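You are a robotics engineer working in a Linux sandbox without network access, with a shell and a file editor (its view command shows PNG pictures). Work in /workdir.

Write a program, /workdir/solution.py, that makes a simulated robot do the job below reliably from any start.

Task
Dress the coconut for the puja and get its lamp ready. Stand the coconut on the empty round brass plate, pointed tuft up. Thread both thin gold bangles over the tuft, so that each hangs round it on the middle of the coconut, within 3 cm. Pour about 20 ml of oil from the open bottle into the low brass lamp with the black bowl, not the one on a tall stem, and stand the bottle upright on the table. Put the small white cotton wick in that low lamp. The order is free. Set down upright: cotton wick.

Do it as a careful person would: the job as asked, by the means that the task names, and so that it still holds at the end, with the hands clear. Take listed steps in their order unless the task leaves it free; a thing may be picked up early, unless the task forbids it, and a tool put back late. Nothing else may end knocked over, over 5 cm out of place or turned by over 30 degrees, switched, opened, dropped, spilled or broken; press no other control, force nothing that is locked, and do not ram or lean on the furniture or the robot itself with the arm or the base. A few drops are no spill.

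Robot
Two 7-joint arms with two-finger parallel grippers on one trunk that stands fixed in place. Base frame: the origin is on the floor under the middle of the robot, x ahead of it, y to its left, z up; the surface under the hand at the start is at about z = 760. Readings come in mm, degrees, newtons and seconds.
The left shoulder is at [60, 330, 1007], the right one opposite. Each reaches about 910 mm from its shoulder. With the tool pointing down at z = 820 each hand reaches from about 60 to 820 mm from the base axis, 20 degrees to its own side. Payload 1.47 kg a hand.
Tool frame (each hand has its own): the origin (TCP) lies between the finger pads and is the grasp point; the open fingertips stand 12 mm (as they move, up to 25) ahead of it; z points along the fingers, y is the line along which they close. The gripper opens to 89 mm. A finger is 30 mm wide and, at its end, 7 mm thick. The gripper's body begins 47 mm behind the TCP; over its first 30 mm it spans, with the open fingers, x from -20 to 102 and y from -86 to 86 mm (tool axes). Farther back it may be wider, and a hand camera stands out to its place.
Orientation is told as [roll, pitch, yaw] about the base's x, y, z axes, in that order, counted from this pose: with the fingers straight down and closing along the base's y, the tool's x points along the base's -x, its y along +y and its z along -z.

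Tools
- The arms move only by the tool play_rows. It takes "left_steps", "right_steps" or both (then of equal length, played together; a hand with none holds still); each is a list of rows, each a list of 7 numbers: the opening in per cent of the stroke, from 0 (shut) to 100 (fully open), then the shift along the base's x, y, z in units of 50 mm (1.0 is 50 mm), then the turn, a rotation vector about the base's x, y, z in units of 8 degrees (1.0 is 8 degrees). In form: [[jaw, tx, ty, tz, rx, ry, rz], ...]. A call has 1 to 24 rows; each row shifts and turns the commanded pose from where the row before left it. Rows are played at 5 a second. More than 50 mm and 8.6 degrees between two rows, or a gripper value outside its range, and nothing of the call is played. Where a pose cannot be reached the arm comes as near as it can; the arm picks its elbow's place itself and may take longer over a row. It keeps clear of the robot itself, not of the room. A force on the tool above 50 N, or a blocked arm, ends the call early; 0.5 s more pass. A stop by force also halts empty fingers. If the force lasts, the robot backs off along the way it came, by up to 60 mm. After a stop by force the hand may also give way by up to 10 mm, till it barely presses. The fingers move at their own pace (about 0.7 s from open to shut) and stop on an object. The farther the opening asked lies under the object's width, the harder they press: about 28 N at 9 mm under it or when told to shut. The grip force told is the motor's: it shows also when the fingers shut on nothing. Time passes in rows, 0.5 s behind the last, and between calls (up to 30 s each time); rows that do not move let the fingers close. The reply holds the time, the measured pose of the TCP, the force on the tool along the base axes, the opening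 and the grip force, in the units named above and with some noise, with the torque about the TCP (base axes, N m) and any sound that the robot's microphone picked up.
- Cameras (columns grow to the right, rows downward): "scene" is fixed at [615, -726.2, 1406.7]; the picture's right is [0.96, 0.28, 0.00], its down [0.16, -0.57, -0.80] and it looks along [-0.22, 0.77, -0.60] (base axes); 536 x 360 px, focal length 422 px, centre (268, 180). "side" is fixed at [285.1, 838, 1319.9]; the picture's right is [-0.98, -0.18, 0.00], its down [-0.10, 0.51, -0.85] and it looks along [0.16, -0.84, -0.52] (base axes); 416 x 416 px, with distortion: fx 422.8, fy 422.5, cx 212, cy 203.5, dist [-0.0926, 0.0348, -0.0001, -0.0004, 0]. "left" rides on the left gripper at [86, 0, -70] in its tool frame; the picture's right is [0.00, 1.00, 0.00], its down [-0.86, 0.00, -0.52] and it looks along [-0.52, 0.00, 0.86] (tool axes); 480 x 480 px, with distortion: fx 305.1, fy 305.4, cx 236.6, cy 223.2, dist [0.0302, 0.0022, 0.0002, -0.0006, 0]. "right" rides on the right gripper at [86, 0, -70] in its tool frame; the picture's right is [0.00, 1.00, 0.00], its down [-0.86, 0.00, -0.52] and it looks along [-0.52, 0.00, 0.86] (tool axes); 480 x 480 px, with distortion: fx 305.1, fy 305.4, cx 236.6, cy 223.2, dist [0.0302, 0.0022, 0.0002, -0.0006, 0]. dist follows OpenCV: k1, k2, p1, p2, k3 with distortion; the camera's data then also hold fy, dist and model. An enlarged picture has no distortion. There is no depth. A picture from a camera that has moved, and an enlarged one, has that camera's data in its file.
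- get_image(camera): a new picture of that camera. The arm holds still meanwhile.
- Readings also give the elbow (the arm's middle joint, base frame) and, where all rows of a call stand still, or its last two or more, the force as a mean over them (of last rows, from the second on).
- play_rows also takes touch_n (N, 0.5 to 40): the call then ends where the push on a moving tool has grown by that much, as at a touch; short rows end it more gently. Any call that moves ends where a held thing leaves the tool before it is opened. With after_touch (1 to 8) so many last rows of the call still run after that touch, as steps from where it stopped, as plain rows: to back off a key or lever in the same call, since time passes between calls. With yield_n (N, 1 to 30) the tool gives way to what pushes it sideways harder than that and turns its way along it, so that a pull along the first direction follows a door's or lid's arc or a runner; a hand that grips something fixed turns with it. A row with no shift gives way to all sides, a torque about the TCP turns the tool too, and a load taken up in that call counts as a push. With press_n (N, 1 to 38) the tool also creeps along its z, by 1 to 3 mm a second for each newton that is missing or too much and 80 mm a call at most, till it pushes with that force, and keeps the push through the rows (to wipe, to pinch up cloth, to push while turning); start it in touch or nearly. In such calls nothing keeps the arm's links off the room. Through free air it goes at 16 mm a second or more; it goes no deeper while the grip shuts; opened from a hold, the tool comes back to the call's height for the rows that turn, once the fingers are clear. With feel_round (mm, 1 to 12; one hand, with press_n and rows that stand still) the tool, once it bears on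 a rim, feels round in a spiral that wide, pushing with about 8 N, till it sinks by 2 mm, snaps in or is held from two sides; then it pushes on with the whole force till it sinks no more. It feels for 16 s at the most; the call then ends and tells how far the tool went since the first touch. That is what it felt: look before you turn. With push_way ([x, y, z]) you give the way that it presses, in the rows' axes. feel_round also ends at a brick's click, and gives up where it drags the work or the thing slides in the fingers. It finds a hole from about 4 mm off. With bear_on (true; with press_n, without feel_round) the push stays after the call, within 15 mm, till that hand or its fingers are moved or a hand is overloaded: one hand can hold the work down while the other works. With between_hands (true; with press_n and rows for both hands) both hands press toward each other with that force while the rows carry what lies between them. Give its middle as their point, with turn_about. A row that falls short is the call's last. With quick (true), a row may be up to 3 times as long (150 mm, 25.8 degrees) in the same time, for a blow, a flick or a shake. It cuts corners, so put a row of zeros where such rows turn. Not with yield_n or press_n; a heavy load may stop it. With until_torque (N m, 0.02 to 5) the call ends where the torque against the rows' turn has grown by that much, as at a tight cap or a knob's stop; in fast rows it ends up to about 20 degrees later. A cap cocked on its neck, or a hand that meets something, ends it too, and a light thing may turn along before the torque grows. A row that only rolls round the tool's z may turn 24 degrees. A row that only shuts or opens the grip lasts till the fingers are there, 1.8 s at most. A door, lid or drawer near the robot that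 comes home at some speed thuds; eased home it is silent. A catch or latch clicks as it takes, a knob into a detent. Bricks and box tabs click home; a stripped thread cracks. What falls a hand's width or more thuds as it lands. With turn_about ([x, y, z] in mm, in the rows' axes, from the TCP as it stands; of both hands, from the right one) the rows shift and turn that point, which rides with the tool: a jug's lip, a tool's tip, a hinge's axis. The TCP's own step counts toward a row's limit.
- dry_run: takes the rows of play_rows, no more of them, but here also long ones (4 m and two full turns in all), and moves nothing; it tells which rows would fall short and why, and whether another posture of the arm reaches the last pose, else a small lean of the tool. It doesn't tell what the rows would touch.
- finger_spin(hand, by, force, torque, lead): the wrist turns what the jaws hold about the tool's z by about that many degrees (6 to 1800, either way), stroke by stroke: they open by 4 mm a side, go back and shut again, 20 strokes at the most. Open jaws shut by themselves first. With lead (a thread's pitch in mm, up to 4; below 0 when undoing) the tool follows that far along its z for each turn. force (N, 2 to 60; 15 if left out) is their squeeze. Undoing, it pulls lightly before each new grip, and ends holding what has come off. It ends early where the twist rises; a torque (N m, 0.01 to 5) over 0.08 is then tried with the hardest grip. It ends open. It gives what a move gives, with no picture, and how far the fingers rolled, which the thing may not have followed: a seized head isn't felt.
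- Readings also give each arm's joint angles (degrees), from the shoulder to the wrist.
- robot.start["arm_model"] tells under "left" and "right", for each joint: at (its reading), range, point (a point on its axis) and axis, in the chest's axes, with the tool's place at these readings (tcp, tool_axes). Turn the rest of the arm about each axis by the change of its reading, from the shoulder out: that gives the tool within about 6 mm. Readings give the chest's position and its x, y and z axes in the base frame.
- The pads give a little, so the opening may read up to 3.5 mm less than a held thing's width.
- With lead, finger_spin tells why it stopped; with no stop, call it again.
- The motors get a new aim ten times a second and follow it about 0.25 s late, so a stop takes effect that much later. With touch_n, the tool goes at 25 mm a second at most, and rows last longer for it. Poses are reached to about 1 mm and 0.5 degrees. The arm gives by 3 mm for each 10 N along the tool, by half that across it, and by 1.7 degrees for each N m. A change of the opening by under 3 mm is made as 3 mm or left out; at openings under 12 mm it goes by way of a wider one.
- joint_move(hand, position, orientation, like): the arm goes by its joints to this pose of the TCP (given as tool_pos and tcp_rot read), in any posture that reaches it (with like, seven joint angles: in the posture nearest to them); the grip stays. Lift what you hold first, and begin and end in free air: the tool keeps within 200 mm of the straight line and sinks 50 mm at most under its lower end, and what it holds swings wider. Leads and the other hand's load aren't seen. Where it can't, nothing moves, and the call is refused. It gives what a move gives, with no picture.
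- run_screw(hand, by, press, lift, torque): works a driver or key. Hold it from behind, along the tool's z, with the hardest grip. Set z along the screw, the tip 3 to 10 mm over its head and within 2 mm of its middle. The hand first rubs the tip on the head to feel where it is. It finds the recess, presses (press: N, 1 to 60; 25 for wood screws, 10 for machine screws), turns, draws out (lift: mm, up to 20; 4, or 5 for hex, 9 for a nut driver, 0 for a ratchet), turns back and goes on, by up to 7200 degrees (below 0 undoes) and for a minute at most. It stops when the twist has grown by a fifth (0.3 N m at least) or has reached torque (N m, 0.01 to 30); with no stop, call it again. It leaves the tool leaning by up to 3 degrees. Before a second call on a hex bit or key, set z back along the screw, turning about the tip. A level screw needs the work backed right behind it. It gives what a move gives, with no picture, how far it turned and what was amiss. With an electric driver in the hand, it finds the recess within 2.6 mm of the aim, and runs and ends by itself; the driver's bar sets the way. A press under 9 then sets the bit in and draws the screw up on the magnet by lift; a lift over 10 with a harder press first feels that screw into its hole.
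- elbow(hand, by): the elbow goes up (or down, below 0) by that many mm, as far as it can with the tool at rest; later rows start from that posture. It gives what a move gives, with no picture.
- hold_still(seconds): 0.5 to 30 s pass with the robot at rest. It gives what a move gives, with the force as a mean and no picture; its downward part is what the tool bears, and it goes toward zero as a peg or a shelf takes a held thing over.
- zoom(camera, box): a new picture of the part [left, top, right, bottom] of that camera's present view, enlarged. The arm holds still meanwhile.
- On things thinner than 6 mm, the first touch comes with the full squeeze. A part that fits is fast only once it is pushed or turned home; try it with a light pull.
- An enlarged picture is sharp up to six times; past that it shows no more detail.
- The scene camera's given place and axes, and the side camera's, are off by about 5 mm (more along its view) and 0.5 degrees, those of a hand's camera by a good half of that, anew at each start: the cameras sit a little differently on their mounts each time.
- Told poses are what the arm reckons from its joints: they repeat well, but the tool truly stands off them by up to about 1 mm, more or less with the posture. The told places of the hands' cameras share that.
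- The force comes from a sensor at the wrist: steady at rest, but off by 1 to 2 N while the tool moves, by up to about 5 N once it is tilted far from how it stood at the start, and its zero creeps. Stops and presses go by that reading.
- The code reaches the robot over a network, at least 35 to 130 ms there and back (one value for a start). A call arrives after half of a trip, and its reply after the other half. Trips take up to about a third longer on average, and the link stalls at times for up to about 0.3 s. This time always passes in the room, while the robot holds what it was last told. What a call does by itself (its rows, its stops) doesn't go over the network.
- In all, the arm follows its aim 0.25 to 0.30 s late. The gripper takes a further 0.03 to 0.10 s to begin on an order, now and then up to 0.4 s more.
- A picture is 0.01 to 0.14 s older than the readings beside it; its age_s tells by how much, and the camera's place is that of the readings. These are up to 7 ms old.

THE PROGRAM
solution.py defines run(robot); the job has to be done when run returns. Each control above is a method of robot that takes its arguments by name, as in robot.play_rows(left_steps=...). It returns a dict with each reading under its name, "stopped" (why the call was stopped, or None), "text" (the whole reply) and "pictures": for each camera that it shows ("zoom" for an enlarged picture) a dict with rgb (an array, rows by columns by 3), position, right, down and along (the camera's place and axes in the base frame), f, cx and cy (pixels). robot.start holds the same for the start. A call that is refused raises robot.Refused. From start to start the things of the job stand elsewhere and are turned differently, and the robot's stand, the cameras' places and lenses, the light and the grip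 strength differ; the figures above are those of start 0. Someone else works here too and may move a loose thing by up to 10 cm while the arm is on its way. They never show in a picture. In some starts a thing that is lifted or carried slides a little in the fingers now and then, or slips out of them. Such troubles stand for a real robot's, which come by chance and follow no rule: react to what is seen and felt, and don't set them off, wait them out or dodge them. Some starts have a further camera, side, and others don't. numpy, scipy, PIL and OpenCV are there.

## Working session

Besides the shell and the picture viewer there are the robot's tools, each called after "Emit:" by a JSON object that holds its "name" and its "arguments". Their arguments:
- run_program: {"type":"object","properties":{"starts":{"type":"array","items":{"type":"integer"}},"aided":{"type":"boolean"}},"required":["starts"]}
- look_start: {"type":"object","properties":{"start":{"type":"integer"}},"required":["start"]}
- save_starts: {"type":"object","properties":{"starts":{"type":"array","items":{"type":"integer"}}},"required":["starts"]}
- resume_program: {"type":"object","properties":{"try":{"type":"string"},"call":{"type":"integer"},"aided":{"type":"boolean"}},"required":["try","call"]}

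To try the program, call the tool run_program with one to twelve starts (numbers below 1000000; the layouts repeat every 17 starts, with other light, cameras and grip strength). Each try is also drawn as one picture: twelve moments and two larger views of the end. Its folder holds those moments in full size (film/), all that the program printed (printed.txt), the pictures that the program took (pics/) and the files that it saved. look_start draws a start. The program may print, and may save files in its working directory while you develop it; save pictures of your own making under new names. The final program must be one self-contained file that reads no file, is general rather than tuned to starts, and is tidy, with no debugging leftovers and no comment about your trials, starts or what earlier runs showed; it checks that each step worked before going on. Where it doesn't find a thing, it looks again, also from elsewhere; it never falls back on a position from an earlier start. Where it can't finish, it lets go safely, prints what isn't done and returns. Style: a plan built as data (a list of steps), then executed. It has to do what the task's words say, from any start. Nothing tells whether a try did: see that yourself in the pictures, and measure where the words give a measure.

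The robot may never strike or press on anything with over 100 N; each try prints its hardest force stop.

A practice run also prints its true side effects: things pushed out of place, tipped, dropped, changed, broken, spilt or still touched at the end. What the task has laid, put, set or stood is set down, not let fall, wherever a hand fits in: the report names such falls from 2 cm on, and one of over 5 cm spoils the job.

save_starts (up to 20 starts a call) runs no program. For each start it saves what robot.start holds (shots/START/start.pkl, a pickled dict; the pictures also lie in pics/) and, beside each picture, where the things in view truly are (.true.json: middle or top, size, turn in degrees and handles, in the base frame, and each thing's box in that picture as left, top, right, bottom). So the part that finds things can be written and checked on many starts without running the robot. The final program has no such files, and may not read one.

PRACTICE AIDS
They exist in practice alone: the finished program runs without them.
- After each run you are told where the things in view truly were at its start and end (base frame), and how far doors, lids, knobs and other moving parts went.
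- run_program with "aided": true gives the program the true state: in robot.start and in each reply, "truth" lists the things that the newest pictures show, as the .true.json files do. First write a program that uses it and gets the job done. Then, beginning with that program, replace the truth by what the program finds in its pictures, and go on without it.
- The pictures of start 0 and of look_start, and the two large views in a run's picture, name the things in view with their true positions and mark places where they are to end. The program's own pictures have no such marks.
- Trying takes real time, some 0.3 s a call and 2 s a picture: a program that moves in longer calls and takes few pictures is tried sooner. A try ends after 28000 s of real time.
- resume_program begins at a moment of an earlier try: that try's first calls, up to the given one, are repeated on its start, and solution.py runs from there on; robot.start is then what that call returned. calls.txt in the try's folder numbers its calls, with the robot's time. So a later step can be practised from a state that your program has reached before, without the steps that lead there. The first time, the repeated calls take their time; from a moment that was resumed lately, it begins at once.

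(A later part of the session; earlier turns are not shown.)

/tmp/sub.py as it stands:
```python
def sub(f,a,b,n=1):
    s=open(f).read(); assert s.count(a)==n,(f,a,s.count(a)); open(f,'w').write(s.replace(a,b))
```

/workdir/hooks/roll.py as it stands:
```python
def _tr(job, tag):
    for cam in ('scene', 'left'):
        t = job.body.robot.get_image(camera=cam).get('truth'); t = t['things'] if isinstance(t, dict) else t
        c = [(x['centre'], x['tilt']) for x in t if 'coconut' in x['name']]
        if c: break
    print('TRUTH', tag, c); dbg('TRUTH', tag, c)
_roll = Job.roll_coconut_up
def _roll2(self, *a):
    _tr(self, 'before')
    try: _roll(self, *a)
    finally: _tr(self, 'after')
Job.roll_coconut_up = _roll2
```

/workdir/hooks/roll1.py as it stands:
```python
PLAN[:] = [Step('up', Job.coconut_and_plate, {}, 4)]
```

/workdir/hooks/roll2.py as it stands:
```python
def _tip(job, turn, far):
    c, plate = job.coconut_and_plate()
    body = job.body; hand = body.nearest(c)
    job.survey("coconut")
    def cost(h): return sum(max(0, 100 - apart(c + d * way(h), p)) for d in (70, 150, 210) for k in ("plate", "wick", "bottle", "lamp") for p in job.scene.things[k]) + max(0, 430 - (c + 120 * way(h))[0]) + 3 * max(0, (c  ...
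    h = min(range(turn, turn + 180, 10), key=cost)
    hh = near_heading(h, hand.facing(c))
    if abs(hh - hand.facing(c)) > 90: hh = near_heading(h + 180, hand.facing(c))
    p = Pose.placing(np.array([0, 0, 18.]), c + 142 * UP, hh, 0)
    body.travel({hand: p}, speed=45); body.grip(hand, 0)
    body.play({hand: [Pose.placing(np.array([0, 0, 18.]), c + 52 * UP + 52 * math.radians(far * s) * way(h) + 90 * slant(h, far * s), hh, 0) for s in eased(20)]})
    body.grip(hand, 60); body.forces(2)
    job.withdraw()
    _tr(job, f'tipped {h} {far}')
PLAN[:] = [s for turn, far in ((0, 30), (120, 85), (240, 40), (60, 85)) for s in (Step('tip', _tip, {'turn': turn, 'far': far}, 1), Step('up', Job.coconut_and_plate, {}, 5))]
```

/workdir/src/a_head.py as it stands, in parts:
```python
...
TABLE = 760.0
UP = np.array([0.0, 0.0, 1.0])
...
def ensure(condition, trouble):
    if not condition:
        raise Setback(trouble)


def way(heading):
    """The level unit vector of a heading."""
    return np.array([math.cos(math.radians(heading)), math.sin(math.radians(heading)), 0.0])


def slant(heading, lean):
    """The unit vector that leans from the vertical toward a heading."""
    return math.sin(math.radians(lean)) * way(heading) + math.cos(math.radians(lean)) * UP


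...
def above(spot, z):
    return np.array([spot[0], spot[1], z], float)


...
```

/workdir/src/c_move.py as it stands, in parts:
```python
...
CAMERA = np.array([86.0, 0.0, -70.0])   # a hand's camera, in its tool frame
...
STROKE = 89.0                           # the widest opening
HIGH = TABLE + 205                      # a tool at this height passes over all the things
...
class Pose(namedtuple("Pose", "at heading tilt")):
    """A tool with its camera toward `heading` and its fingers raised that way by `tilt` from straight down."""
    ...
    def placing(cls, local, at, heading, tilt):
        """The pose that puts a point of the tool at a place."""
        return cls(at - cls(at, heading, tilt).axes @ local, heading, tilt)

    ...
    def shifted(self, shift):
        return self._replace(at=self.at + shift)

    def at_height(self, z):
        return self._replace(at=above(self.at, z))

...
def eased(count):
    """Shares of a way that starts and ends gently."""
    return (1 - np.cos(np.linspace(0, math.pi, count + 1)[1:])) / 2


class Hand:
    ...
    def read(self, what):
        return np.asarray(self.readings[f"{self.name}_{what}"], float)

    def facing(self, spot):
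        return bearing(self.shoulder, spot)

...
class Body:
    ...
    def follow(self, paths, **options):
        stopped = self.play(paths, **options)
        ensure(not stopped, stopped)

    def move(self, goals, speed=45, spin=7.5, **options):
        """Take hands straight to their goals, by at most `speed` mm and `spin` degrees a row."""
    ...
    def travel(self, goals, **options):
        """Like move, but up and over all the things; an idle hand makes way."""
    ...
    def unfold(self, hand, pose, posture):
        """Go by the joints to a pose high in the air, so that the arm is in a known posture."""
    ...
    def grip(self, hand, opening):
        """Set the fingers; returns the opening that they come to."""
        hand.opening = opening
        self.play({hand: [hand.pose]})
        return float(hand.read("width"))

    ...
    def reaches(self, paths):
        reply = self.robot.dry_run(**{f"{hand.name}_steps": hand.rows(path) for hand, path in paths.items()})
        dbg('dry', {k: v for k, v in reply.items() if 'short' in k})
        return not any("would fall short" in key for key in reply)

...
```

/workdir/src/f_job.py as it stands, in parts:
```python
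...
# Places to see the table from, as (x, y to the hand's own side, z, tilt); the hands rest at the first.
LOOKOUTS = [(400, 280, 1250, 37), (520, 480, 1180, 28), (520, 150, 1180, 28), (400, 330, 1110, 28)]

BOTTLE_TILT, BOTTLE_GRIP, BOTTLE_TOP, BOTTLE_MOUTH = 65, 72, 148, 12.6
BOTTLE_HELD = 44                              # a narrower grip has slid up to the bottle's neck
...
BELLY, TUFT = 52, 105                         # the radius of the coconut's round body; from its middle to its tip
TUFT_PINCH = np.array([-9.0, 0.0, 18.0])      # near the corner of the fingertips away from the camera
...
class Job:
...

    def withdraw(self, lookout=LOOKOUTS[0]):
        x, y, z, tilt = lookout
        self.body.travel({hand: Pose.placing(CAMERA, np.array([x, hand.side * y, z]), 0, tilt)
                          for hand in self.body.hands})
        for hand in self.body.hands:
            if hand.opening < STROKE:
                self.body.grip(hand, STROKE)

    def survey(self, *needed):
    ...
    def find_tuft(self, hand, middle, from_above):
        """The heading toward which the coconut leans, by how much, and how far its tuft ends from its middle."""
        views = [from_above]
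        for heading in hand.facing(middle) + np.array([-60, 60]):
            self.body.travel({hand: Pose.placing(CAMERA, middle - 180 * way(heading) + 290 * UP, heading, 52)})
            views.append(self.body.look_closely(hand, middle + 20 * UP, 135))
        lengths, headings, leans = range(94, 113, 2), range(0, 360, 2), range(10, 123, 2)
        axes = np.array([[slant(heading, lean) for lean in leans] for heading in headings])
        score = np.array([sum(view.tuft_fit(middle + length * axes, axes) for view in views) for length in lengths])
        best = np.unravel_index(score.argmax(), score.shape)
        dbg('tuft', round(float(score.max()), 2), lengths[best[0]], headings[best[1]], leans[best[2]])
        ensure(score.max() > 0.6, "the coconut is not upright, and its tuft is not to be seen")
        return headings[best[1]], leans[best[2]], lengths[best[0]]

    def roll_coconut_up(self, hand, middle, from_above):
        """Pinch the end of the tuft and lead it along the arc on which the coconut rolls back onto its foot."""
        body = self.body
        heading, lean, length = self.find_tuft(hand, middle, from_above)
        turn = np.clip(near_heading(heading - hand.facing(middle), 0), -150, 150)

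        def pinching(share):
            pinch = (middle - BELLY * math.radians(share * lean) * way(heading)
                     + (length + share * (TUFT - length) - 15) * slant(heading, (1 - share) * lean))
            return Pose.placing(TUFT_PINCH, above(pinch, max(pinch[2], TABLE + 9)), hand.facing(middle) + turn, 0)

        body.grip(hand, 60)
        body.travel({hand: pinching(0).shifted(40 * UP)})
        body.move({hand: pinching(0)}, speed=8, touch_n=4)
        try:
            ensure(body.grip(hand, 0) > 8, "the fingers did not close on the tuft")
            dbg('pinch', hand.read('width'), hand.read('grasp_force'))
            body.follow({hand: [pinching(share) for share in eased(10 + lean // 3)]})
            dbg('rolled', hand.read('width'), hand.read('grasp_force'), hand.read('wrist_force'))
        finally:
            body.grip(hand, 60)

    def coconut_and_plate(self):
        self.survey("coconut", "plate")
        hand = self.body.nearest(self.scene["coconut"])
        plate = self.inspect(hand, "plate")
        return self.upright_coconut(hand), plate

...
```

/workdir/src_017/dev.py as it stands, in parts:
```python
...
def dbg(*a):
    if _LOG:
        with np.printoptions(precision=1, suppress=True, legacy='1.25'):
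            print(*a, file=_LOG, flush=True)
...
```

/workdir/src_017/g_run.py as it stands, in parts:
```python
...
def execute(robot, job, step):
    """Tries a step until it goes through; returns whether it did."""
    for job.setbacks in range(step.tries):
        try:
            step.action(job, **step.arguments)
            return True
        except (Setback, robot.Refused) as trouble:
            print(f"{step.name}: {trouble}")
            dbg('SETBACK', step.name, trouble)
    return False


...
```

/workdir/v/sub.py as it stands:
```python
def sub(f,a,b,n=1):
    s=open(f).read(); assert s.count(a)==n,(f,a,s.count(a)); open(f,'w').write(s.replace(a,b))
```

```bash
cd /workdir && for s in 62 46; do echo == $s; grep -E '^(tuft|pinch|rolled|TRUTH (before|tipped))' runs/027_start$s/log.txt | cut -c1-150 | head -18; done; grep -A9 -m2 '^tuft' runs/027_start46/log.txt | cut -c1-200; for s in 44 48; do grep -B3 -m1 'SETBACK up a pose' runs/027_start$s/log.txt | cut -c1-300; done
```

```text
== 62
TRUTH tipped 120 30 [([510.0, 442.0, 804.0], 102)]
TRUTH before [([510.0, 442.0, 804.0], 102)]
tuft 2.86 98 108 98
TRUTH before [([512.0, 431.0, 804.0], 102)]
tuft 2.55 104 118 100
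pinch 21.6 28.3
rolled 17.6 27.7 [-1.6  1.2 17.5]
TRUTH tipped 120 85 [([460.0, 383.0, 804.0], 102)]
TRUTH before [([460.0, 383.0, 804.0], 102)]
tuft 2.94 102 138 100
pinch 24.8 27.9
rolled 20.8 28.3 [-1.   0.  12.1]
TRUTH tipped 240 40 [([539.0, 247.0, 824.0], 60)]
TRUTH before [([539.0, 247.0, 824.0], 60)]
tuft 2.48 108 240 60
pinch 24.0 27.5
rolled 21.6 27.9 [-0.2  0.6  7.3]
TRUTH tipped 120 85 [([515.0, 396.0, 804.0], 102)]
== 46
TRUTH tipped 40 30 [([539.0, 173.0, 832.0], 40)]
TRUTH before [([539.0, 173.0, 832.0], 40)]
TRUTH before [([539.0, 173.0, 832.0], 40)]
tuft 2.89 102 36 42
TRUTH before [([525.0, 172.0, 832.0], 40)]
tuft 2.79 100 40 44
TRUTH before [([516.0, 165.0, 832.0], 40)]
tuft 2.79 102 42 42
TRUTH before [([507.0, 164.0, 832.0], 40)]
tuft 2.49 106 56 42
TRUTH before [([502.0, 159.0, 832.0], 40)]
tuft 2.33 104 56 44
TRUTH before [([503.0, 158.0, 832.0], 40)]
tuft 2.36 106 56 42
TRUTH before [([499.0, 152.0, 832.0], 40)]
tuft 2.39 106 56 42
TRUTH before [([492.0, 150.0, 832.0], 40)]
tuft 2.28 102 64 46
tuft 2.89 102 36 42
    #47 t80.6 1 l [391.9, 54.6, 992.0] F [0.1, 0.2, -0.5] w 60.0 J [-33, -54, 80, 128, 2, 58, 84]
    #48 t83.5 11 l [580.3, 211.2, 965.3] F [-0.2, -0.1, -0.4] w 60.0 J [-114, -24, 117, 101, 23, 70, 33]
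    #49 t84.5 2 l [580.0, 212.0, 935.4] F [0.1, 0.1, -0.2] w 60.0 J [-114, -26, 118, 104, 25, 66, 31]
    #50 t87.1 8 l [580.2, 211.2, 894.9] F [0.0, 0.2, 0.0] w 60.0 J [-116, -29, 121, 107, 28, 61, 29]
    #51 t88.6 1 l [579.8, 211.6, 895.1] F [0.3, 0.6, -0.3] w 0.0 J [-116, -28, 121, 107, 28, 61, 29]
    #52 t90.0 1 l [580.0, 211.3, 895.4] F [0.0, 0.0, -0.1] w 60.0 J [-116, -28, 121, 107, 28, 61, 29]
     #53 get_image scene
TRUTH after [([525.0, 172.0, 832.0], 40)]
SETBACK up the fingers did not close on the tuft
--
tuft 2.79 100 40 44
    #69 t113.9 1 l [377.7, 52.0, 991.7] F [0.0, 0.0, -0.5] w 60.0 J [-85, 3, 151, 125, -51, 82, 126]
    #70 t116.8 11 l [565.3, 210.8, 966.0] F [0.3, 0.2, 0.0] w 60.0 J [-110, -19, 116, 105, 19, 68, 39]
    #71 t118.0 3 l [565.7, 211.4, 932.3] F [0.0, 0.2, -0.2] w 60.0 J [-112, -21, 119, 108, 21, 63, 38]
    #72 t120.6 8 l [565.3, 211.0, 892.2] F [0.0, 0.0, -0.1] w 60.0 J [-114, -25, 121, 111, 25, 58, 35]
    #73 t122.1 1 l [565.4, 211.0, 892.1] F [0.9, 0.7, 0.4] w 0.0 J [-114, -25, 121, 112, 25, 58, 35]
    #74 t123.3 1 l [565.2, 210.5, 891.9] F [0.1, 0.1, -0.1] w 60.0 J [-114, -25, 121, 112, 26, 58, 35]
     #75 get_image scene
TRUTH after [([516.0, 165.0, 832.0], 40)]
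SETBACK up the fingers did not close on the tuft
    #36 t63.0 11 l [608.4, 232.3, 970.5] F [0.6, -0.2, -0.3] w 59.5 J [-165, -62, 173, 21, 176, -92, -115] left hand out of reach, approached as far as the arm can: row 8 (row 8: joint 3, 5, 6 at its end (1 is at the shoulder); short by 9.0 mm and 2.0 degrees)
     #37 get_image scene
TRUTH after [([609.0, 225.0, 832.0], 40)]
SETBACK up a pose is out of reach
    #36 t63.3 14 l [620.8, 422.1, 971.3] F [-0.2, -0.5, -0.2] w 59.6 J [-12, 65, 44, 18, 135, -95, -141] left hand out of reach, approached as far as the arm can: row 11 (row 11: joint 6 at its end (1 is at the shoulder); short by 12.0 mm and 3.0 degrees)
     #37 get_image scene
TRUTH after [([590.0, 413.0, 824.0], 60)]
SETBACK up a pose is out of reach
```

```bash
cd /workdir && python3 - <<'E'
import sys; sys.path.insert(0,'v')
from sub import sub
sub('src/f_job.py','''        for heading in hand.facing(middle) + np.array([-60, 60]):
            self.body.travel({hand: Pose.placing(CAMERA, middle - 180 * way(heading) + 290 * UP, heading, 52)})
''','''        for turn in (-110, 110):
            camera = middle + 140 * way(hand.facing(middle) + turn) + 340 * UP
            self.body.travel({hand: Pose.placing(CAMERA, camera, hand.facing(middle), 28)})
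''')
sub('src/f_job.py','''            ensure(body.grip(hand, 0) > 8, "the fingers did not close on the tuft")
            dbg('pinch', hand.read('width'), hand.read('grasp_force'))
            body.follow({hand: [pinching(share) for share in eased(10 + lean // 3)]})
''','''            body.grip(hand, 12)   # a tuft that is squeezed out of this pinch is pushed along by it instead
            dbg('pinch', hand.read('width'), hand.read('grasp_force'))
            body.follow({hand: [pinching(share * (1 - 4 / lean)) for share in eased(12 + lean // 3)]})
''')
sub('src/f_job.py','''    def withdraw(self, lookout=LOOKOUTS[0]):
        x, y, z, tilt = lookout
        self.body.travel({hand: Pose.placing(CAMERA, np.array([x, hand.side * y, z]), 0, tilt)
                          for hand in self.body.hands})
        for hand in self.body.hands:
            if hand.opening < STROKE:
                self.body.grip(hand, STROKE)
''','''    def watching(self, x, y, z, tilt):
        return {hand: Pose.placing(CAMERA, np.array([x, hand.side * y, z]), 0, tilt) for hand in self.body.hands}

    def withdraw(self, lookout=LOOKOUTS[0]):
        self.body.travel(self.watching(*lookout))
        for hand in self.body.hands:
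            if hand.opening < STROKE:
                self.body.grip(hand, STROKE)

    def untangle(self):
        """Withdraw, and bring an arm that has wound itself up back to its plain posture."""
        with suppress(Setback, self.body.robot.Refused):
            self.withdraw()
        for hand, pose in self.watching(*LOOKOUTS[0]).items():
            if hand.pose.at[2] > HIGH - 50 and np.abs(hand.read("joint angles") - REST_POSTURE).max() > 45:
                self.body.unfold(hand, pose, REST_POSTURE)
''')
sub('src/f_job.py','''(400, 330, 1110, 28)]
''','''(400, 330, 1110, 28)]
REST_POSTURE = [0, -60, 10, 145, 5, 57, 0]    # the joint angles there
''')
sub('src/g_run.py','''            dbg('SETBACK', step.name, trouble)
''','''            dbg('SETBACK', step.name, trouble)
            job.untangle()
''')
h=open('hooks/roll.py').read().replace("print('TRUTH', tag, c); ","")
open('hooks/roll.py','w').write(h)
h=open('hooks/roll2.py').read().replace("Job.coconut_and_plate, {}, 5","Job.coconut_and_plate, {}, 4").replace("((0, 30), (120, 85), (240, 40), (60, 85))","((0, 26), (120, 85), (240, 20), (180, 40))")
open('hooks/roll2.py','w').write(h)
E
python3 build.py hooks/roll.py hooks/roll2.py
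```

```text
1263 lines
```

Emit:
{"name": "run_program", "arguments": {"starts": [62,44,48,46], "aided": true}}

```text
start 62: the program ran to its end; ended at 887 s after 483 calls; force stops 0; side effects: none; picture: runs/028_start62/film.png
truly, at the start (base frame, mm): coconut middle [581.0, 327.0, 838.0], turned 166.0 degrees; brass flower plate middle [595.0, 30.0, 769.0], turned -90.0 degrees; gold bangle middle [447.0, 241.0, 762.0], turned 25.0 degrees; gold bangle middle [456.0, -187.0, 762.0], turned -52.0 degrees; lamp oil bottle middle [622.0, -279.0, 834.0], turned 44.0 degrees; low brass lamp middle [562.0, -141.0, 781.0], turned -173.0 degrees; puja table top [820.0, 50.0, 760.0], turned -90.0 degrees; cotton wick middle [646.0, 421.0, 774.0], turned -119.0 degrees; kubera lamp top [563.0, -147.0, 782.0], turned -173.0 degrees
truly, at the end (base frame, mm): coconut middle [640.0, 370.0, 838.0], turned -45.0 degrees; brass flower plate middle [595.0, 30.0, 769.0], turned -90.0 degrees; gold bangle middle [447.0, 241.0, 762.0], turned 25.0 degrees; gold bangle middle [456.0, -187.0, 762.0], turned -52.0 degrees; lamp oil bottle middle [622.0, -279.0, 834.0], turned 44.0 degrees; low brass lamp middle [562.0, -141.0, 781.0], turned -173.0 degrees; puja table top [820.0, 50.0, 760.0], turned -90.0 degrees; cotton wick middle [717.0, 392.0, 774.0], turned -18.0 degrees; kubera lamp top [563.0, -147.0, 782.0], turned -173.0 degrees
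truly, parts that move: rubber key tag turns from 0 (shut) to 100 (open) degrees: -0 at the start, -0.1 to -0 on the way, -0 at the end; large split ring turns from 0 (shut) to 110 (open) degrees: -0 at the start, -0 to -0 on the way, -0 at the end; medallion turns from 0 (shut) to 100 (open) degrees: 0 at the start, 0 to 0 on the way, 0 at the end; cash box lock turns from 0 (shut) to 90 (open) degrees: 0 at the start, 0 to 0 on the way, 0 at the end; cash box lid turns from 0 (shut) to 105 (open) degrees: -0 at the start, -0 to -0 on the way, -0 at the end
up: stopped in row 3 (left hand): the held thing left the tool; the commanded pose is now the measured one
up: stopped in row 7 (left hand): the held thing left the tool; the commanded pose is now the measured one
up: stopped in row 6 (left hand): the held thing left the tool; the commanded pose is now the measured one
up: the coconut had tipped over, and was rolled back up
tip: stopped in row 6 (left hand): the held thing left the tool; the commanded pose is now the measured one
up: the coconut had tipped over, and was rolled back up
up: stopped in row 6 (left hand): the held thing left the tool; the commanded pose is now the measured one
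up: the coconut had tipped over, and was rolled back up
up: the coconut had tipped over, and was rolled back up
up: stopped in row 22 (left hand): the held thing left the tool; the commanded pose is now the measured one
up: stopped in row 24 (left hand): the held thing left the tool; the commanded pose is now the measured one
up: the coconut had tipped over, and was rolled back up
up: stopped in row 4 (left hand): the held thing left the tool; the commanded pose is now the measured one
up: stopped in row 24 (left hand): the held thing left the tool; the commanded pose is now the measured one
up: stopped in row 24 (left hand): the held thing left the tool; the commanded pose is now the measured one
up: stopped in row 24 (left hand): the held thing left the tool; the commanded pose is now the measured one
Not done: up; tip; up; up

start 44: the program ran to its end; ended at 443 s after 303 calls; force stops 0; side effects: coconut tipped; picture: runs/028_start44/film.png
truly, at the start (base frame, mm): coconut middle [571.0, 185.0, 838.0], turned 4.0 degrees; brass flower plate middle [545.0, -20.0, 769.0], turned -90.0 degrees; gold bangle middle [435.0, 140.0, 762.0], turned 30.0 degrees; gold bangle middle [473.0, -179.0, 762.0], turned 19.0 degrees; lamp oil bottle middle [541.0, -448.0, 834.0], turned -106.0 degrees; low brass lamp middle [561.0, -342.0, 781.0], turned 151.0 degrees; puja table top [770.0, 0.0, 760.0], turned -90.0 degrees; cotton wick middle [499.0, 328.0, 774.0], turned 13.0 degrees; kubera lamp top [558.0, -347.0, 782.0], turned 151.0 degrees; rose petal middle [699.0, 347.0, 766.0], turned 66.0 degrees
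truly, at the end (base frame, mm): coconut middle [652.0, 45.0, 806.0], turned 38.0 degrees; brass flower plate middle [543.0, -24.0, 769.0], turned -91.0 degrees; gold bangle middle [435.0, 140.0, 762.0], turned 30.0 degrees; gold bangle middle [473.0, -179.0, 762.0], turned 19.0 degrees; lamp oil bottle middle [541.0, -448.0, 834.0], turned -106.0 degrees; low brass lamp middle [561.0, -342.0, 781.0], turned 151.0 degrees; puja table top [770.0, 0.0, 760.0], turned -90.0 degrees; cotton wick middle [499.0, 328.0, 774.0], turned 13.0 degrees; kubera lamp top [558.0, -347.0, 782.0], turned 151.0 degrees
truly, parts that move: rubber key tag turns from 0 (shut) to 100 (open) degrees: -0 at the start, -0.1 to -0 on the way, -0.1 at the end; large split ring turns from 0 (shut) to 110 (open) degrees: -0 at the start, -0 to -0 on the way, -0 at the end; medallion turns from 0 (shut) to 100 (open) degrees: 0 at the start, 0 to 0 on the way, 0 at the end; cash box lock turns from 0 (shut) to 90 (open) degrees: 0 at the start, 0 to 0 on the way, 0 at the end; cash box lid turns from 0 (shut) to 105 (open) degrees: -0 at the start, -0 to -0 on the way, -0 at the end
up: the coconut had tipped over, and was rolled back up
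up: stopped in row 22 (left hand): the held thing left the tool; the commanded pose is now the measured one
up: the coconut had tipped over, and was rolled back up
up: a pose is out of reach
up: a pose is out of reach
up: a pose is out of reach
up: a pose is out of reach
tip: a pose is out of reach
up: a pose is out of reach
up: a pose is out of reach
up: a pose is out of reach
up: a pose is out of reach
Not done: up; tip; up

start 48: the program ran to its end; ended at 554 s after 343 calls; force stops 0; side effects: none; picture: runs/028_start48/film.png
truly, at the start (base frame, mm): coconut middle [528.0, 364.0, 838.0], turned 90.0 degrees; brass flower plate middle [487.0, -9.0, 769.0], turned 180.0 degrees; gold bangle middle [346.0, 172.0, 762.0], turned 40.0 degrees; gold bangle middle [404.0, -273.0, 762.0], turned -125.0 degrees; lamp oil bottle middle [509.0, -377.0, 834.0], turned 79.0 degrees; low brass lamp middle [523.0, -246.0, 781.0], turned -83.0 degrees; puja table top [720.0, 0.0, 760.0], turned -90.0 degrees; cotton wick middle [390.0, 291.0, 774.0], turned 8.0 degrees; kubera lamp top [529.0, -245.0, 782.0], turned -83.0 degrees; rose petal middle [649.0, 347.0, 766.0], turned 66.0 degrees; rose petal middle [677.0, 310.0, 766.0], turned 96.0 degrees; rose petal middle [673.0, 335.0, 766.0], turned -100.0 degrees; rose petal middle [671.0, 369.0, 766.0], turned -108.0 degrees; rose petal middle [704.0, 301.0, 766.0], turned -33.0 degrees; rose petal middle [702.0, 336.0, 766.0], turned -172.0 degrees; rose petal middle [710.0, 317.0, 766.0], turned 142.0 degrees
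truly, at the end (base frame, mm): coconut middle [458.0, 349.0, 838.0], turned 85.0 degrees; brass flower plate middle [487.0, -10.0, 769.0], turned 180.0 degrees; gold bangle middle [346.0, 172.0, 762.0], turned 40.0 degrees; gold bangle middle [404.0, -273.0, 762.0], turned -125.0 degrees; lamp oil bottle middle [509.0, -377.0, 834.0], turned 79.0 degrees; low brass lamp middle [523.0, -246.0, 781.0], turned -83.0 degrees; puja table top [720.0, 0.0, 760.0], turned -90.0 degrees; cotton wick middle [390.0, 291.0, 774.0], turned 8.0 degrees; kubera lamp top [529.0, -245.0, 782.0], turned -83.0 degrees; rose petal middle [672.0, 350.0, 766.0], turned 67.0 degrees; cash box lock middle [651.0, 557.0, 826.0], turned to -0.0 degrees (shut 0.0, open 90.0); rose petal middle [693.0, 372.0, 766.0], turned -107.0 degrees; rose petal middle [696.0, 338.0, 766.0], turned -99.0 degrees; rose petal middle [700.0, 314.0, 766.0], turned 97.0 degrees; rose petal middle [713.0, 362.0, 768.0], turned 118.0 degrees; cash box lid middle [696.0, 556.0, 840.0], turned to -0.0 degrees (shut 0.0, open 105.0)
truly, parts that move: rubber key tag turns from 0 (shut) to 100 (open) degrees: -0 at the start, -0.1 to -0 on the way, -0.1 at the end; large split ring turns from 0 (shut) to 110 (open) degrees: -0 at the start, -0 to -0 on the way, -0 at the end; medallion turns from 0 (shut) to 100 (open) degrees: 0 at the start, 0 to 0 on the way, 0 at the end; cash box lock turns from 0 (shut) to 90 (open) degrees: 0 at the start, 0 to 0 on the way, -0 at the end; cash box lid turns from 0 (shut) to 105 (open) degrees: -0 at the start, -0 to -0 on the way, -0 at the end
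up: the coconut had tipped over, and was rolled back up
up: the coconut had tipped over, and was rolled back up
up: the coconut had tipped over, and was rolled back up
up: stopped in row 12 (left hand): the held thing left the tool; the commanded pose is now the measured one
up: the coconut had tipped over, and was rolled back up
up: the coconut had tipped over, and was rolled back up
up: stopped in row 4 (left hand): the held thing left the tool; the commanded pose is now the measured one
up: stopped in row 6 (left hand): the held thing left the tool; the commanded pose is now the measured one
up: stopped in row 6 (left hand): the held thing left the tool; the commanded pose is now the measured one
tip: stopped in row 5 (left hand): the held thing left the tool; the commanded pose is now the measured one
up: the coconut had tipped over, and was rolled back up
Not done: up; up; tip

start 46: the program ran to its end; ended at 553 s after 332 calls; force stops 0; side effects: flower plate was pushed out of place; kubera lamp was pushed out of place; picture: runs/028_start46/film.png
truly, at the start (base frame, mm): coconut middle [492.0, 145.0, 838.0], turned -12.0 degrees; brass flower plate middle [495.0, -20.0, 769.0], turned -90.0 degrees; gold bangle middle [363.0, 244.0, 762.0], turned 9.0 degrees; gold bangle middle [370.0, -262.0, 762.0], turned -7.0 degrees; lamp oil bottle middle [439.0, -348.0, 834.0], turned 136.0 degrees; low brass lamp middle [540.0, -179.0, 781.0], turned 66.0 degrees; puja table top [720.0, 0.0, 760.0], turned -90.0 degrees; cotton wick middle [339.0, 419.0, 774.0], turned -162.0 degrees; kubera lamp top [535.0, -177.0, 782.0], turned 66.0 degrees; oil bottle cap middle [600.0, -420.0, 767.0], turned -90.0 degrees
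truly, at the end (base frame, mm): coconut middle [452.0, -77.0, 838.0], turned -158.0 degrees; brass flower plate middle [561.0, -165.0, 769.0], turned -92.0 degrees; gold bangle middle [363.0, 244.0, 762.0], turned 9.0 degrees; gold bangle middle [370.0, -262.0, 762.0], turned -7.0 degrees; lamp oil bottle middle [439.0, -348.0, 834.0], turned 136.0 degrees; low brass lamp middle [564.0, -282.0, 781.0], turned 48.0 degrees; puja table top [720.0, 0.0, 760.0], turned -90.0 degrees; cotton wick middle [339.0, 419.0, 774.0], turned -162.0 degrees; kubera lamp top [559.0, -279.0, 782.0], turned 48.0 degrees; rubber key tag middle [711.0, -3.0, 783.0], turned to -0.1 degrees (shut 0.0, open 100.0); large split ring middle [726.0, -18.0, 769.0], turned to -0.0 degrees (shut 0.0, open 110.0); dimple key middle [733.0, 18.0, 768.0], turned -5.0 degrees; copper puja dish middle [750.0, 0.0, 778.0], turned -90.0 degrees; brass lever key middle [750.0, -21.0, 773.0], turned 72.0 degrees; medallion middle [761.0, -31.0, 769.0], turned to 0.0 degrees (shut 0.0, open 100.0); fleece cloth middle [766.0, -9.0, 763.0], its own corners [[601.0, 239.0, 762.0], [636.0, -234.0, 765.0], [923.0, -252.0, 763.0], [919.0, 231.0, 763.0]], 98% lying open
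truly, parts that move: rubber key tag turns from 0 (shut) to 100 (open) degrees: -0 at the start, -0.1 to -0 on the way, -0.1 at the end; large split ring turns from 0 (shut) to 110 (open) degrees: -0 at the start, -0 to -0 on the way, -0 at the end; medallion turns from 0 (shut) to 100 (open) degrees: 0 at the start, 0 to 0 on the way, 0 at the end; cash box lock turns from 0 (shut) to 90 (open) degrees: 0 at the start, 0 to 0 on the way, 0 at the end
up: stopped in row 24 (left hand): the held thing left the tool; the commanded pose is now the measured one
up: the coconut had tipped over, and was rolled back up
up: stopped in row 24 (left hand): the held thing left the tool; the commanded pose is now the measured one
up: stopped in row 11 (left hand): the held thing left the tool; the commanded pose is now the measured one
up: stopped in row 12 (left hand): the held thing left the tool; the commanded pose is now the measured one
up: the coconut had tipped over, and was rolled back up
tip: the coconut had tipped over, and was rolled back up
up: stopped in row 7 (left hand): the held thing left the tool; the commanded pose is now the measured one
up: the coconut had tipped over, and was rolled back up
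up: the coconut had tipped over, and was rolled back up
Not done: up; tip
```

```bash
cd /workdir && for s in 62 44 48 46; do echo == $s; grep -E '^(tuft|pinch|rolled|TRUTH (after|tipped)|unfolded)' runs/028_start$s/log.txt | sed -E 's/Pose\(.*\) \[/[/; s/\.0//g; s/TRUTH //' | cut -c1-100 | tr '\n' '|' | sed 's/|tipped/\ntipped/g' | cut -c1-700; echo; done
```

```text
== 62
tipped 120 26 [([547, 475, 804], 110)]|tuft 2.93 104 124 108|pinch 21.6 24.4|after [([623, 515, 800], 118)]|tuft 2.92 106 120 116|pinch 20.8 22.2|after [([613, 506, 801], 115)]|tuft 2.92 104 124 114|pinch 21.1 26.1|after [([585, 461, 801], 115)]|unfolded left [ -1.8 -61.1   9.2 146.8   5.5  57.    4. ] 197.6 None|tuft 2.45 102 142 112|pinch 23.7 28.4|rolled 19.2 23.9 [-3.   1.6  3.3]|after [([622, 243, 804], 110)]|tuft 2.97 104 202 110|pinch 28.5 27.9|after [([703, 276, 838], 38)]|tuft 2.66 98 198 42|pinch 12 0|rolled 12 0.1 [-1.  -0.1  0.6]|after [([626, 372, 801], 115)]|tuft 2.97 108 144 116|pinch 19.5 27.4|after [([698, 320, 832], 43)]|tuft 2.64 100 154 42|pinch 31.2 28.2|rolled 28.8 27.8
tipped 240 20 [([732, 264, 842], 13)]|tuft 1.63 110 178 20|pinch 12 0|rolled 12 0 [-1.  -0.2  0.4]|after [([642, 350, 817], 78)]|tuft 2.9 102 88 78|pinch 22.1 27.9|after [([628, 386, 804], 110)]|tuft 2.87 106 86 110|pinch 19.2 21.8|after [([635, 330, 824], 60)]|tuft 2.92 104 98 58|pinch 24 27.8|rolled 22.1 27 [-1.1  0.2  8.7]|after [([645, 242, 838], 0)]|unfolded left [ -1.8 -61.    9.1 146.9   5.6  57.    3.9] 658.5 None
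tipped 180 40 [([525, 249, 804], 102)]|tuft 2.82 112 192 110|pinch 23.2 28.4|after [([528, 224, 804], 104)]|tuft 2.91 104 200 104|pinch 28 28.6|after [([510, 286, 803], 117)]|tuft 2.97 104 186 110|pinch 20.8 23.8|after [([570, 323, 824], 60)]|tuft 2.93 102 214 62|pinch 30.4 28.2|after [([640, 370, 838], 0)]|unfolded left [ -1.7 -60.9   9.  146.7   5.5  57.1   4. ] 887.1 None|

== 44
tipped 70 26 [([667, 264, 809], 97)]|tuft 2.97 100 34 94|pinch 25.8 27.7|rolled 23.1 27.3 [1.  0.3 7.6]|after [([559, 194, 838], 1)]
tipped 160 85 [([511, 212, 818], 71)]|tuft 2.88 104 162 76|pinch 20.4 28.3|after [([565, 169, 838], 27)]|tuft 1.72 102 124 30|pinch 30.9 28.4|rolled 29.2 28.1 [ 0.2 -0.2 -5.7]|after [([585, 144, 838], 0)]|unfolded left [ -1.8 -61.    9.2 146.8   5.7  57.    4. ] 205.2 None
tipped 290 20 [([652, 45, 806], 101)]|tuft 2.95 106 292 102|after [([652, 45, 806], 101)]|tuft 2.97 104 292 102|after [([652, 45, 806], 101)]|tuft 2.92 102 292 100|after [([652, 45, 806], 101)]|tuft 2.96 104 292 102|after [([652, 45, 806], 101)]|tuft 2.99 106 292 102|after [([652, 45, 806], 101)]|tuft 2.94 106 292 102|after [([652, 45, 806], 101)]|tuft 2.91 106 292 102|after [([652, 45, 806], 101)]|tuft 2.97 100 292 98|after [([652, 45, 806], 101)]|tuft 2.96 108 292 104|after [([652, 45, 806], 101)]|

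== 48
tipped 50 26 [([591, 414, 824], 60)]|tuft 2.99 104 34 60|pinch 24.8 27.6|rolled 23.3 28 [ 0.4 -0.3  6.9]|after [([521, 367, 838], 0)]
tipped 120 85 [([469, 446, 804], 110)]|tuft 2.67 104 110 106|pinch 19.6 21.7|rolled 13.7 6.2 [-1.3  4.  14.1]|after [([462, 418, 804], 113)]|tuft 2.25 102 110 98|pinch 11.8 0.1|rolled 11.8 0 [ 0.4 -0.3 -0.4]|after [([471, 417, 804], 110)]|tuft 2.23 106 106 106|pinch 18.1 17|after [([506, 319, 832], 40)]|tuft 1.92 106 112 48|pinch 11.8 0|rolled 11.8 0.1 [0.3 0.9 1.2]|after [([528, 269, 838], 0)]
tipped 240 20 [([499, 138, 806], 107)]|tuft 3 104 272 106|pinch 12.6 0|rolled 12.6 0.1 [ 0.  -0.4 -0.7]|after [([491, 219, 801], 115)]|tuft 3 104 272 114|pinch 29.2 27.7|after [([597, 274, 804], 110)]|tuft 2.91 104 288 110|pinch 28.1 28.1|after [([584, 357, 834], 38)]|tuft 2.98 110 322 118|pinch 25.9 27.9|after [([509, 293, 832], 43)]|tuft 3 100 314 48|pinch 13.7 5.5|after [([503, 302, 832], 43)]|tuft 3 102 316 46|pinch 11.8 0.3|rolled 11.5 0.1 [ 0.4 -0.8  1.2]|after [([458, 349, 838], 0)]|

== 46
tipped 40 26 [([623, 143, 808], 98)]|tuft 2.88 106 28 104|pinch 23.2 28.4|after [([536, 150, 832], 40)]|tuft 2.63 102 52 44|pinch 12.8 2.1|rolled 12 0 [0.8 2.3 2.4]|after [([508, 108, 839], 2)]
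tipped 120 85 [([464, 189, 804], 110)]|tuft 3 104 128 106|pinch 19.5 21.6|after [([410, 127, 801], 115)]|tuft 2.97 106 126 114|pinch 18.5 16.6|after [([466, 42, 832], 43)]|tuft 2.89 102 120 46|pinch 14.5 8.2|after [([463, 129, 801], 115)]|tuft 2.99 108 108 114|pinch 16.5 13.5|rolled 12.8 4.1 [-1.5  4.2  3.6]|after [([442, 69, 801], 115)]|tuft 2.98 108 100 114|pinch 16.8 13.7|rolled 14 6.2 [-2.   3.9 13.5]|after [([459, 46, 802], 116)]|unfolded left [ -1.9 -61.    9.1 146.8   5.8  57.    3.6] 383.8 None|tuft 2.99 108 80 116|pinch 17.5 16.3|after [([451, -35, 832], 43)]|tuft 2.87 108 76 42|pinch 24.8 27.9|rolled 23.5 28.3 [ 0.  -0.6  7.3]|after [([440, -92, 838], 0)]
tipped 250 40 [([423, -133, 832], 40)]|tuft 2.99 108 238 38|pinch 23.2 27.5|rolled 21.2 22.8 [ 0.3 -0.5 12.5]|after [([452, -77, 838], 0)]|
```

```bash
cd /workdir && python3 - <<'E'
import sys; sys.path.insert(0,'v')
from sub import sub
old=open('src/f_job.py').read()
a=old.index("        def pinching(share):"); b=old.index("    def coconut_and_plate")
sub('src/f_job.py', old[a:b], '''        def pinching(share, steepest):
            angle = lean + share * (4 - lean)
            pinch = (middle - BELLY * math.radians(lean - angle) * way(heading)
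                     + (length + share * (TUFT - length) - 18) * slant(heading, angle))
            tilt = np.clip(90 - angle, -12, steepest)   # a pinch square to the tuft holds best
            return Pose.placing(TUFT_PINCH, above(pinch, max(pinch[2], TABLE + 13)), hand.facing(middle) + turn, tilt)

        for steepest in (65, 45, 25, 0) if lean > 70 else (0,):
            arc = [pinching(share, steepest) for share in (0, *eased(12 + lean // 3))]
            if body.reaches({hand: [arc[0].at_height(HIGH), *arc[::4], arc[-1].at_height(HIGH)]}):
                break
        dbg('steepest', steepest, turn)
        body.grip(hand, 60)
        body.travel({hand: arc[0].shifted(40 * UP)})
        body.move({hand: arc[0]}, speed=8, touch_n=4)
        try:
            body.grip(hand, 12)   # a tuft that is squeezed out of this pinch is pushed along by it instead
            dbg('pinch', hand.read('width'), hand.read('grasp_force'))
            body.follow({hand: arc})
            dbg('rolled', hand.read('width'), hand.read('grasp_force'), hand.read('wrist_force'))
        finally:
            body.grip(hand, 60)

''')
h=open('hooks/roll2.py').read().replace("((0, 26), (120, 85), (240, 20), (180, 40))","((90, 85), (30, 80), (150, 90))").replace("- 660","- 620")
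open('hooks/roll2.py','w').write(h)
E
python3 build.py hooks/roll.py hooks/roll2.py
```

```text
1270 lines
```

Emit:
{"name": "run_program", "arguments": {"starts": [62,103,48,31], "aided": true}}

```text
start 62: the program ran to its end; ended at 287 s after 167 calls; force stops 0; side effects: none; picture: runs/029_start62/film.png
truly, at the start (base frame, mm): coconut middle [581.0, 327.0, 838.0], turned 166.0 degrees; brass flower plate middle [595.0, 30.0, 769.0], turned -90.0 degrees; gold bangle middle [447.0, 241.0, 762.0], turned 25.0 degrees; gold bangle middle [456.0, -187.0, 762.0], turned -52.0 degrees; lamp oil bottle middle [622.0, -279.0, 834.0], turned 44.0 degrees; low brass lamp middle [562.0, -141.0, 781.0], turned -173.0 degrees; puja table top [820.0, 50.0, 760.0], turned -90.0 degrees; cotton wick middle [646.0, 421.0, 774.0], turned -119.0 degrees; kubera lamp top [563.0, -147.0, 782.0], turned -173.0 degrees
truly, at the end (base frame, mm): coconut middle [603.0, 361.0, 838.0], turned -138.0 degrees; brass flower plate middle [595.0, 30.0, 769.0], turned -90.0 degrees; gold bangle middle [447.0, 241.0, 762.0], turned 25.0 degrees; gold bangle middle [456.0, -187.0, 762.0], turned -52.0 degrees; lamp oil bottle middle [622.0, -279.0, 834.0], turned 44.0 degrees; low brass lamp middle [562.0, -141.0, 781.0], turned -173.0 degrees; puja table top [820.0, 50.0, 760.0], turned -90.0 degrees; cotton wick middle [646.0, 421.0, 774.0], turned -119.0 degrees; kubera lamp top [563.0, -147.0, 782.0], turned -173.0 degrees; rose petal middle [749.0, 397.0, 766.0], turned 66.0 degrees; rose petal middle [773.0, 385.0, 766.0], turned -100.0 degrees; rose petal middle [771.0, 419.0, 766.0], turned -108.0 degrees; rose petal middle [777.0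, 360.0, 766.0], turned 96.0 degrees; rose petal middle [791.0, 408.0, 769.0], turned 118.0 degrees; steel petal plate middle [795.0, 395.0, 769.0], turned -90.0 degrees; rose petal middle [802.0, 386.0, 766.0], turned -172.0 degrees
truly, parts that move: rubber key tag turns from 0 (shut) to 100 (open) degrees: -0 at the start, -0 to -0 on the way, -0 at the end; large split ring turns from 0 (shut) to 110 (open) degrees: -0 at the start, -0 to -0 on the way, -0 at the end; medallion turns from 0 (shut) to 100 (open) degrees: 0 at the start, 0 to 0 on the way, 0 at the end; cash box lock turns from 0 (shut) to 90 (open) degrees: 0 at the start, 0 to 0 on the way, 0 at the end; cash box lid turns from 0 (shut) to 105 (open) degrees: -0 at the start, -0 to -0 on the way, -0 at the end
up: the coconut had tipped over, and was rolled back up
up: the coconut had tipped over, and was rolled back up
up: the coconut had tipped over, and was rolled back up
All steps are done.

start 103: the program ran to its end; ended at 274 s after 167 calls; force stops 0; side effects: none; picture: runs/029_start103/film.png
truly, at the start (base frame, mm): coconut middle [580.0, 383.0, 838.0], turned 89.0 degrees; brass flower plate middle [545.0, 30.0, 769.0], turned -90.0 degrees; gold bangle middle [473.0, 240.0, 762.0], turned -89.0 degrees; gold bangle middle [487.0, -137.0, 762.0], turned 12.0 degrees; lamp oil bottle middle [481.0, -489.0, 834.0], turned 22.0 degrees; low brass lamp middle [647.0, -263.0, 781.0], turned 90.0 degrees; puja table top [770.0, 50.0, 760.0], turned -90.0 degrees; cotton wick middle [569.0, 515.0, 774.0], turned -169.0 degrees; kubera lamp top [641.0, -263.0, 782.0], turned 90.0 degrees; cash box lock middle [702.0, 605.0, 826.0], turned to 0.0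 degrees (shut 0.0, open 90.0)
truly, at the end (base frame, mm): coconut middle [601.0, 159.0, 838.0], turned -77.0 degrees; brass flower plate middle [545.0, 30.0, 769.0], turned -90.0 degrees; gold bangle middle [473.0, 240.0, 762.0], turned -89.0 degrees; gold bangle middle [487.0, -137.0, 762.0], turned 12.0 degrees; lamp oil bottle middle [481.0, -489.0, 834.0], turned 22.0 degrees; low brass lamp middle [647.0, -263.0, 781.0], turned 90.0 degrees; puja table top [770.0, 50.0, 760.0], turned -90.0 degrees; cotton wick middle [569.0, 515.0, 774.0], turned -169.0 degrees; kubera lamp top [641.0, -263.0, 782.0], turned 90.0 degrees; rubber key tag middle [761.0, 47.0, 783.0], turned to -0.0 degrees (shut 0.0, open 100.0); rose petal middle [727.0, 360.0, 766.0], turned 96.0 degrees; dimple key middle [783.0, 68.0, 768.0], turned -5.0 degrees; large split ring middle [776.0, 32.0, 769.0], turned to -0.0 degrees (shut 0.0, open 110.0); rose petal middle [723.0, 385.0, 766.0], turned -100.0 degrees; rose petal middle [699.0, 397.0, 766.0], turned 66.0 degrees; rose petal middle [754.0, 351.0, 766.0], turned -33.0 degrees
truly, parts that move: cash box lock turns from 0 (shut) to 90 (open) degrees: 0 at the start, 0 to 0 on the way, 0 at the end; rubber key tag turns from 0 (shut) to 100 (open) degrees: -0 at the start, -0 to -0 on the way, -0 at the end; large split ring turns from 0 (shut) to 110 (open) degrees: -0 at the start, -0 to -0 on the way, -0 at the end; medallion turns from 0 (shut) to 100 (open) degrees: 0 at the start, 0 to 0 on the way, 0 at the end; cash box lid turns from 0 (shut) to 105 (open) degrees: -0 at the start, -0 to -0 on the way, -0 at the end
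up: the coconut had tipped over, and was rolled back up
up: the coconut had tipped over, and was rolled back up
up: the coconut had tipped over, and was rolled back up
All steps are done.

start 48: the program ran to its end; ended at 356 s after 213 calls; force stops 0; side effects: none; picture: runs/029_start48/film.png
truly, at the start (base frame, mm): coconut middle [528.0, 364.0, 838.0], turned 90.0 degrees; brass flower plate middle [487.0, -9.0, 769.0], turned 180.0 degrees; gold bangle middle [346.0, 172.0, 762.0], turned 40.0 degrees; gold bangle middle [404.0, -273.0, 762.0], turned -125.0 degrees; lamp oil bottle middle [509.0, -377.0, 834.0], turned 79.0 degrees; low brass lamp middle [523.0, -246.0, 781.0], turned -83.0 degrees; puja table top [720.0, 0.0, 760.0], turned -90.0 degrees; cotton wick middle [390.0, 291.0, 774.0], turned 8.0 degrees; kubera lamp top [529.0, -245.0, 782.0], turned -83.0 degrees; rose petal middle [649.0, 347.0, 766.0], turned 66.0 degrees; rose petal middle [677.0, 310.0, 766.0], turned 96.0 degrees; rose petal middle [673.0, 335.0, 766.0], turned -100.0 degrees; rose petal middle [671.0, 369.0, 766.0], turned -108.0 degrees; rose petal middle [704.0, 301.0, 766.0], turned -33.0 degrees; rose petal middle [702.0, 336.0, 766.0], turned -172.0 degrees; rose petal middle [710.0, 317.0, 766.0], turned 142.0 degrees
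truly, at the end (base frame, mm): coconut middle [544.0, 150.0, 838.0], turned 56.0 degrees; brass flower plate middle [487.0, -9.0, 769.0], turned 180.0 degrees; gold bangle middle [346.0, 172.0, 762.0], turned 40.0 degrees; gold bangle middle [404.0, -273.0, 762.0], turned -125.0 degrees; lamp oil bottle middle [509.0, -377.0, 834.0], turned 79.0 degrees; low brass lamp middle [523.0, -246.0, 781.0], turned -83.0 degrees; puja table top [720.0, 0.0, 760.0], turned -90.0 degrees; cotton wick middle [390.0, 291.0, 774.0], turned 8.0 degrees; kubera lamp top [529.0, -245.0, 782.0], turned -83.0 degrees; rose petal middle [677.0, 310.0, 766.0], turned 96.0 degrees; rose petal middle [649.0, 347.0, 766.0], turned 66.0 degrees; rose petal middle [673.0, 335.0, 766.0], turned -100.0 degrees; rose petal middle [704.0, 301.0, 766.0], turned -33.0 degrees; rose petal middle [710.0, 317.0, 766.0], turned 142.0 degrees; rose petal middle [702.0, 336.0, 766.0], turned -172.0 degrees; rose petal middle [671.0, 369.0, 766.0], turned -108.0 degrees
truly, parts that move: rubber key tag turns from 0 (shut) to 100 (open) degrees: -0 at the start, -0 to -0 on the way, -0 at the end; large split ring turns from 0 (shut) to 110 (open) degrees: -0 at the start, -0 to -0 on the way, -0 at the end; medallion turns from 0 (shut) to 100 (open) degrees: 0 at the start, 0 to 0 on the way, 0 at the end; cash box lock turns from 0 (shut) to 90 (open) degrees: 0 at the start, 0 to 0 on the way, 0 at the end; cash box lid turns from 0 (shut) to 105 (open) degrees: -0 at the start, -0 to -0 on the way, -0 at the end
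up: the coconut had tipped over, and was rolled back up
up: stopped in row 1 (left hand): the held thing left the tool; the commanded pose is now the measured one
up: the coconut had tipped over, and was rolled back up
up: the coconut had tipped over, and was rolled back up
up: stopped in row 19 (left hand): the held thing left the tool; the commanded pose is now the measured one
tip: the coconut had tipped over, and was rolled back up
Not done: up; tip

start 31: the program ran to its end; ended at 377 s after 257 calls; force stops 0; side effects: coconut tipped; picture: runs/029_start31/film.png
truly, at the start (base frame, mm): coconut middle [528.0, 364.0, 838.0], turned 90.0 degrees; brass flower plate middle [487.0, -9.0, 769.0], turned -180.0 degrees; gold bangle middle [346.0, 172.0, 762.0], turned 40.0 degrees; gold bangle middle [404.0, -273.0, 762.0], turned -125.0 degrees; lamp oil bottle middle [509.0, -377.0, 834.0], turned 79.0 degrees; low brass lamp middle [523.0, -246.0, 781.0], turned -83.0 degrees; puja table top [720.0, 0.0, 760.0], turned -90.0 degrees; cotton wick middle [390.0, 291.0, 774.0], turned 9.0 degrees; kubera lamp top [529.0, -245.0, 782.0], turned -83.0 degrees
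truly, at the end (base frame, mm): coconut middle [460.0, 385.0, 802.0], turned -129.0 degrees; brass flower plate middle [487.0, -9.0, 769.0], turned -180.0 degrees; gold bangle middle [346.0, 172.0, 762.0], turned 40.0 degrees; gold bangle middle [404.0, -273.0, 762.0], turned -125.0 degrees; lamp oil bottle middle [509.0, -377.0, 834.0], turned 79.0 degrees; low brass lamp middle [523.0, -246.0, 781.0], turned -83.0 degrees; puja table top [720.0, 0.0, 760.0], turned -90.0 degrees; cotton wick middle [390.0, 291.0, 774.0], turned 8.0 degrees; kubera lamp top [529.0, -245.0, 782.0], turned -83.0 degrees
truly, parts that move: rubber key tag turns from 0 (shut) to 100 (open) degrees: -0 at the start, -0 to -0 on the way, -0 at the end; large split ring turns from 0 (shut) to 110 (open) degrees: -0 at the start, -0 to -0 on the way, -0 at the end; medallion turns from 0 (shut) to 100 (open) degrees: 0 at the start, 0 to 0 on the way, 0 at the end; cash box lock turns from 0 (shut) to 90 (open) degrees: 0 at the start, 0 to 0 on the way, 0 at the end; cash box lid turns from 0 (shut) to 105 (open) degrees: -0 at the start, -0 to -0 on the way, -0 at the end
up: stopped in row 6 (left hand): the held thing left the tool; the commanded pose is now the measured one
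up: stopped in row 7 (left hand): the force on the tool changed by as much as was asked; the commanded pose now lies on the row's line, as far along as the tool got
up: stopped in row 8 (left hand): the force on the tool changed by as much as was asked; the commanded pose now lies on the row's line, as far along as the tool got
up: stopped in row 8 (left hand): the force on the tool changed by as much as was asked; the commanded pose now lies on the row's line, as far along as the tool got
tip: the coconut had tipped over, and was rolled back up
up: the coconut had tipped over, and was rolled back up
up: stopped in row 8 (left hand): the held thing left the tool; the commanded pose is now the measured one
up: stopped in row 8 (left hand): the force on the tool changed by as much as was asked; the commanded pose now lies on the row's line, as far along as the tool got
up: stopped in row 7 (left hand): the force on the tool changed by as much as was asked; the commanded pose now lies on the row's line, as far along as the tool got
Not done: up; tip; up
```

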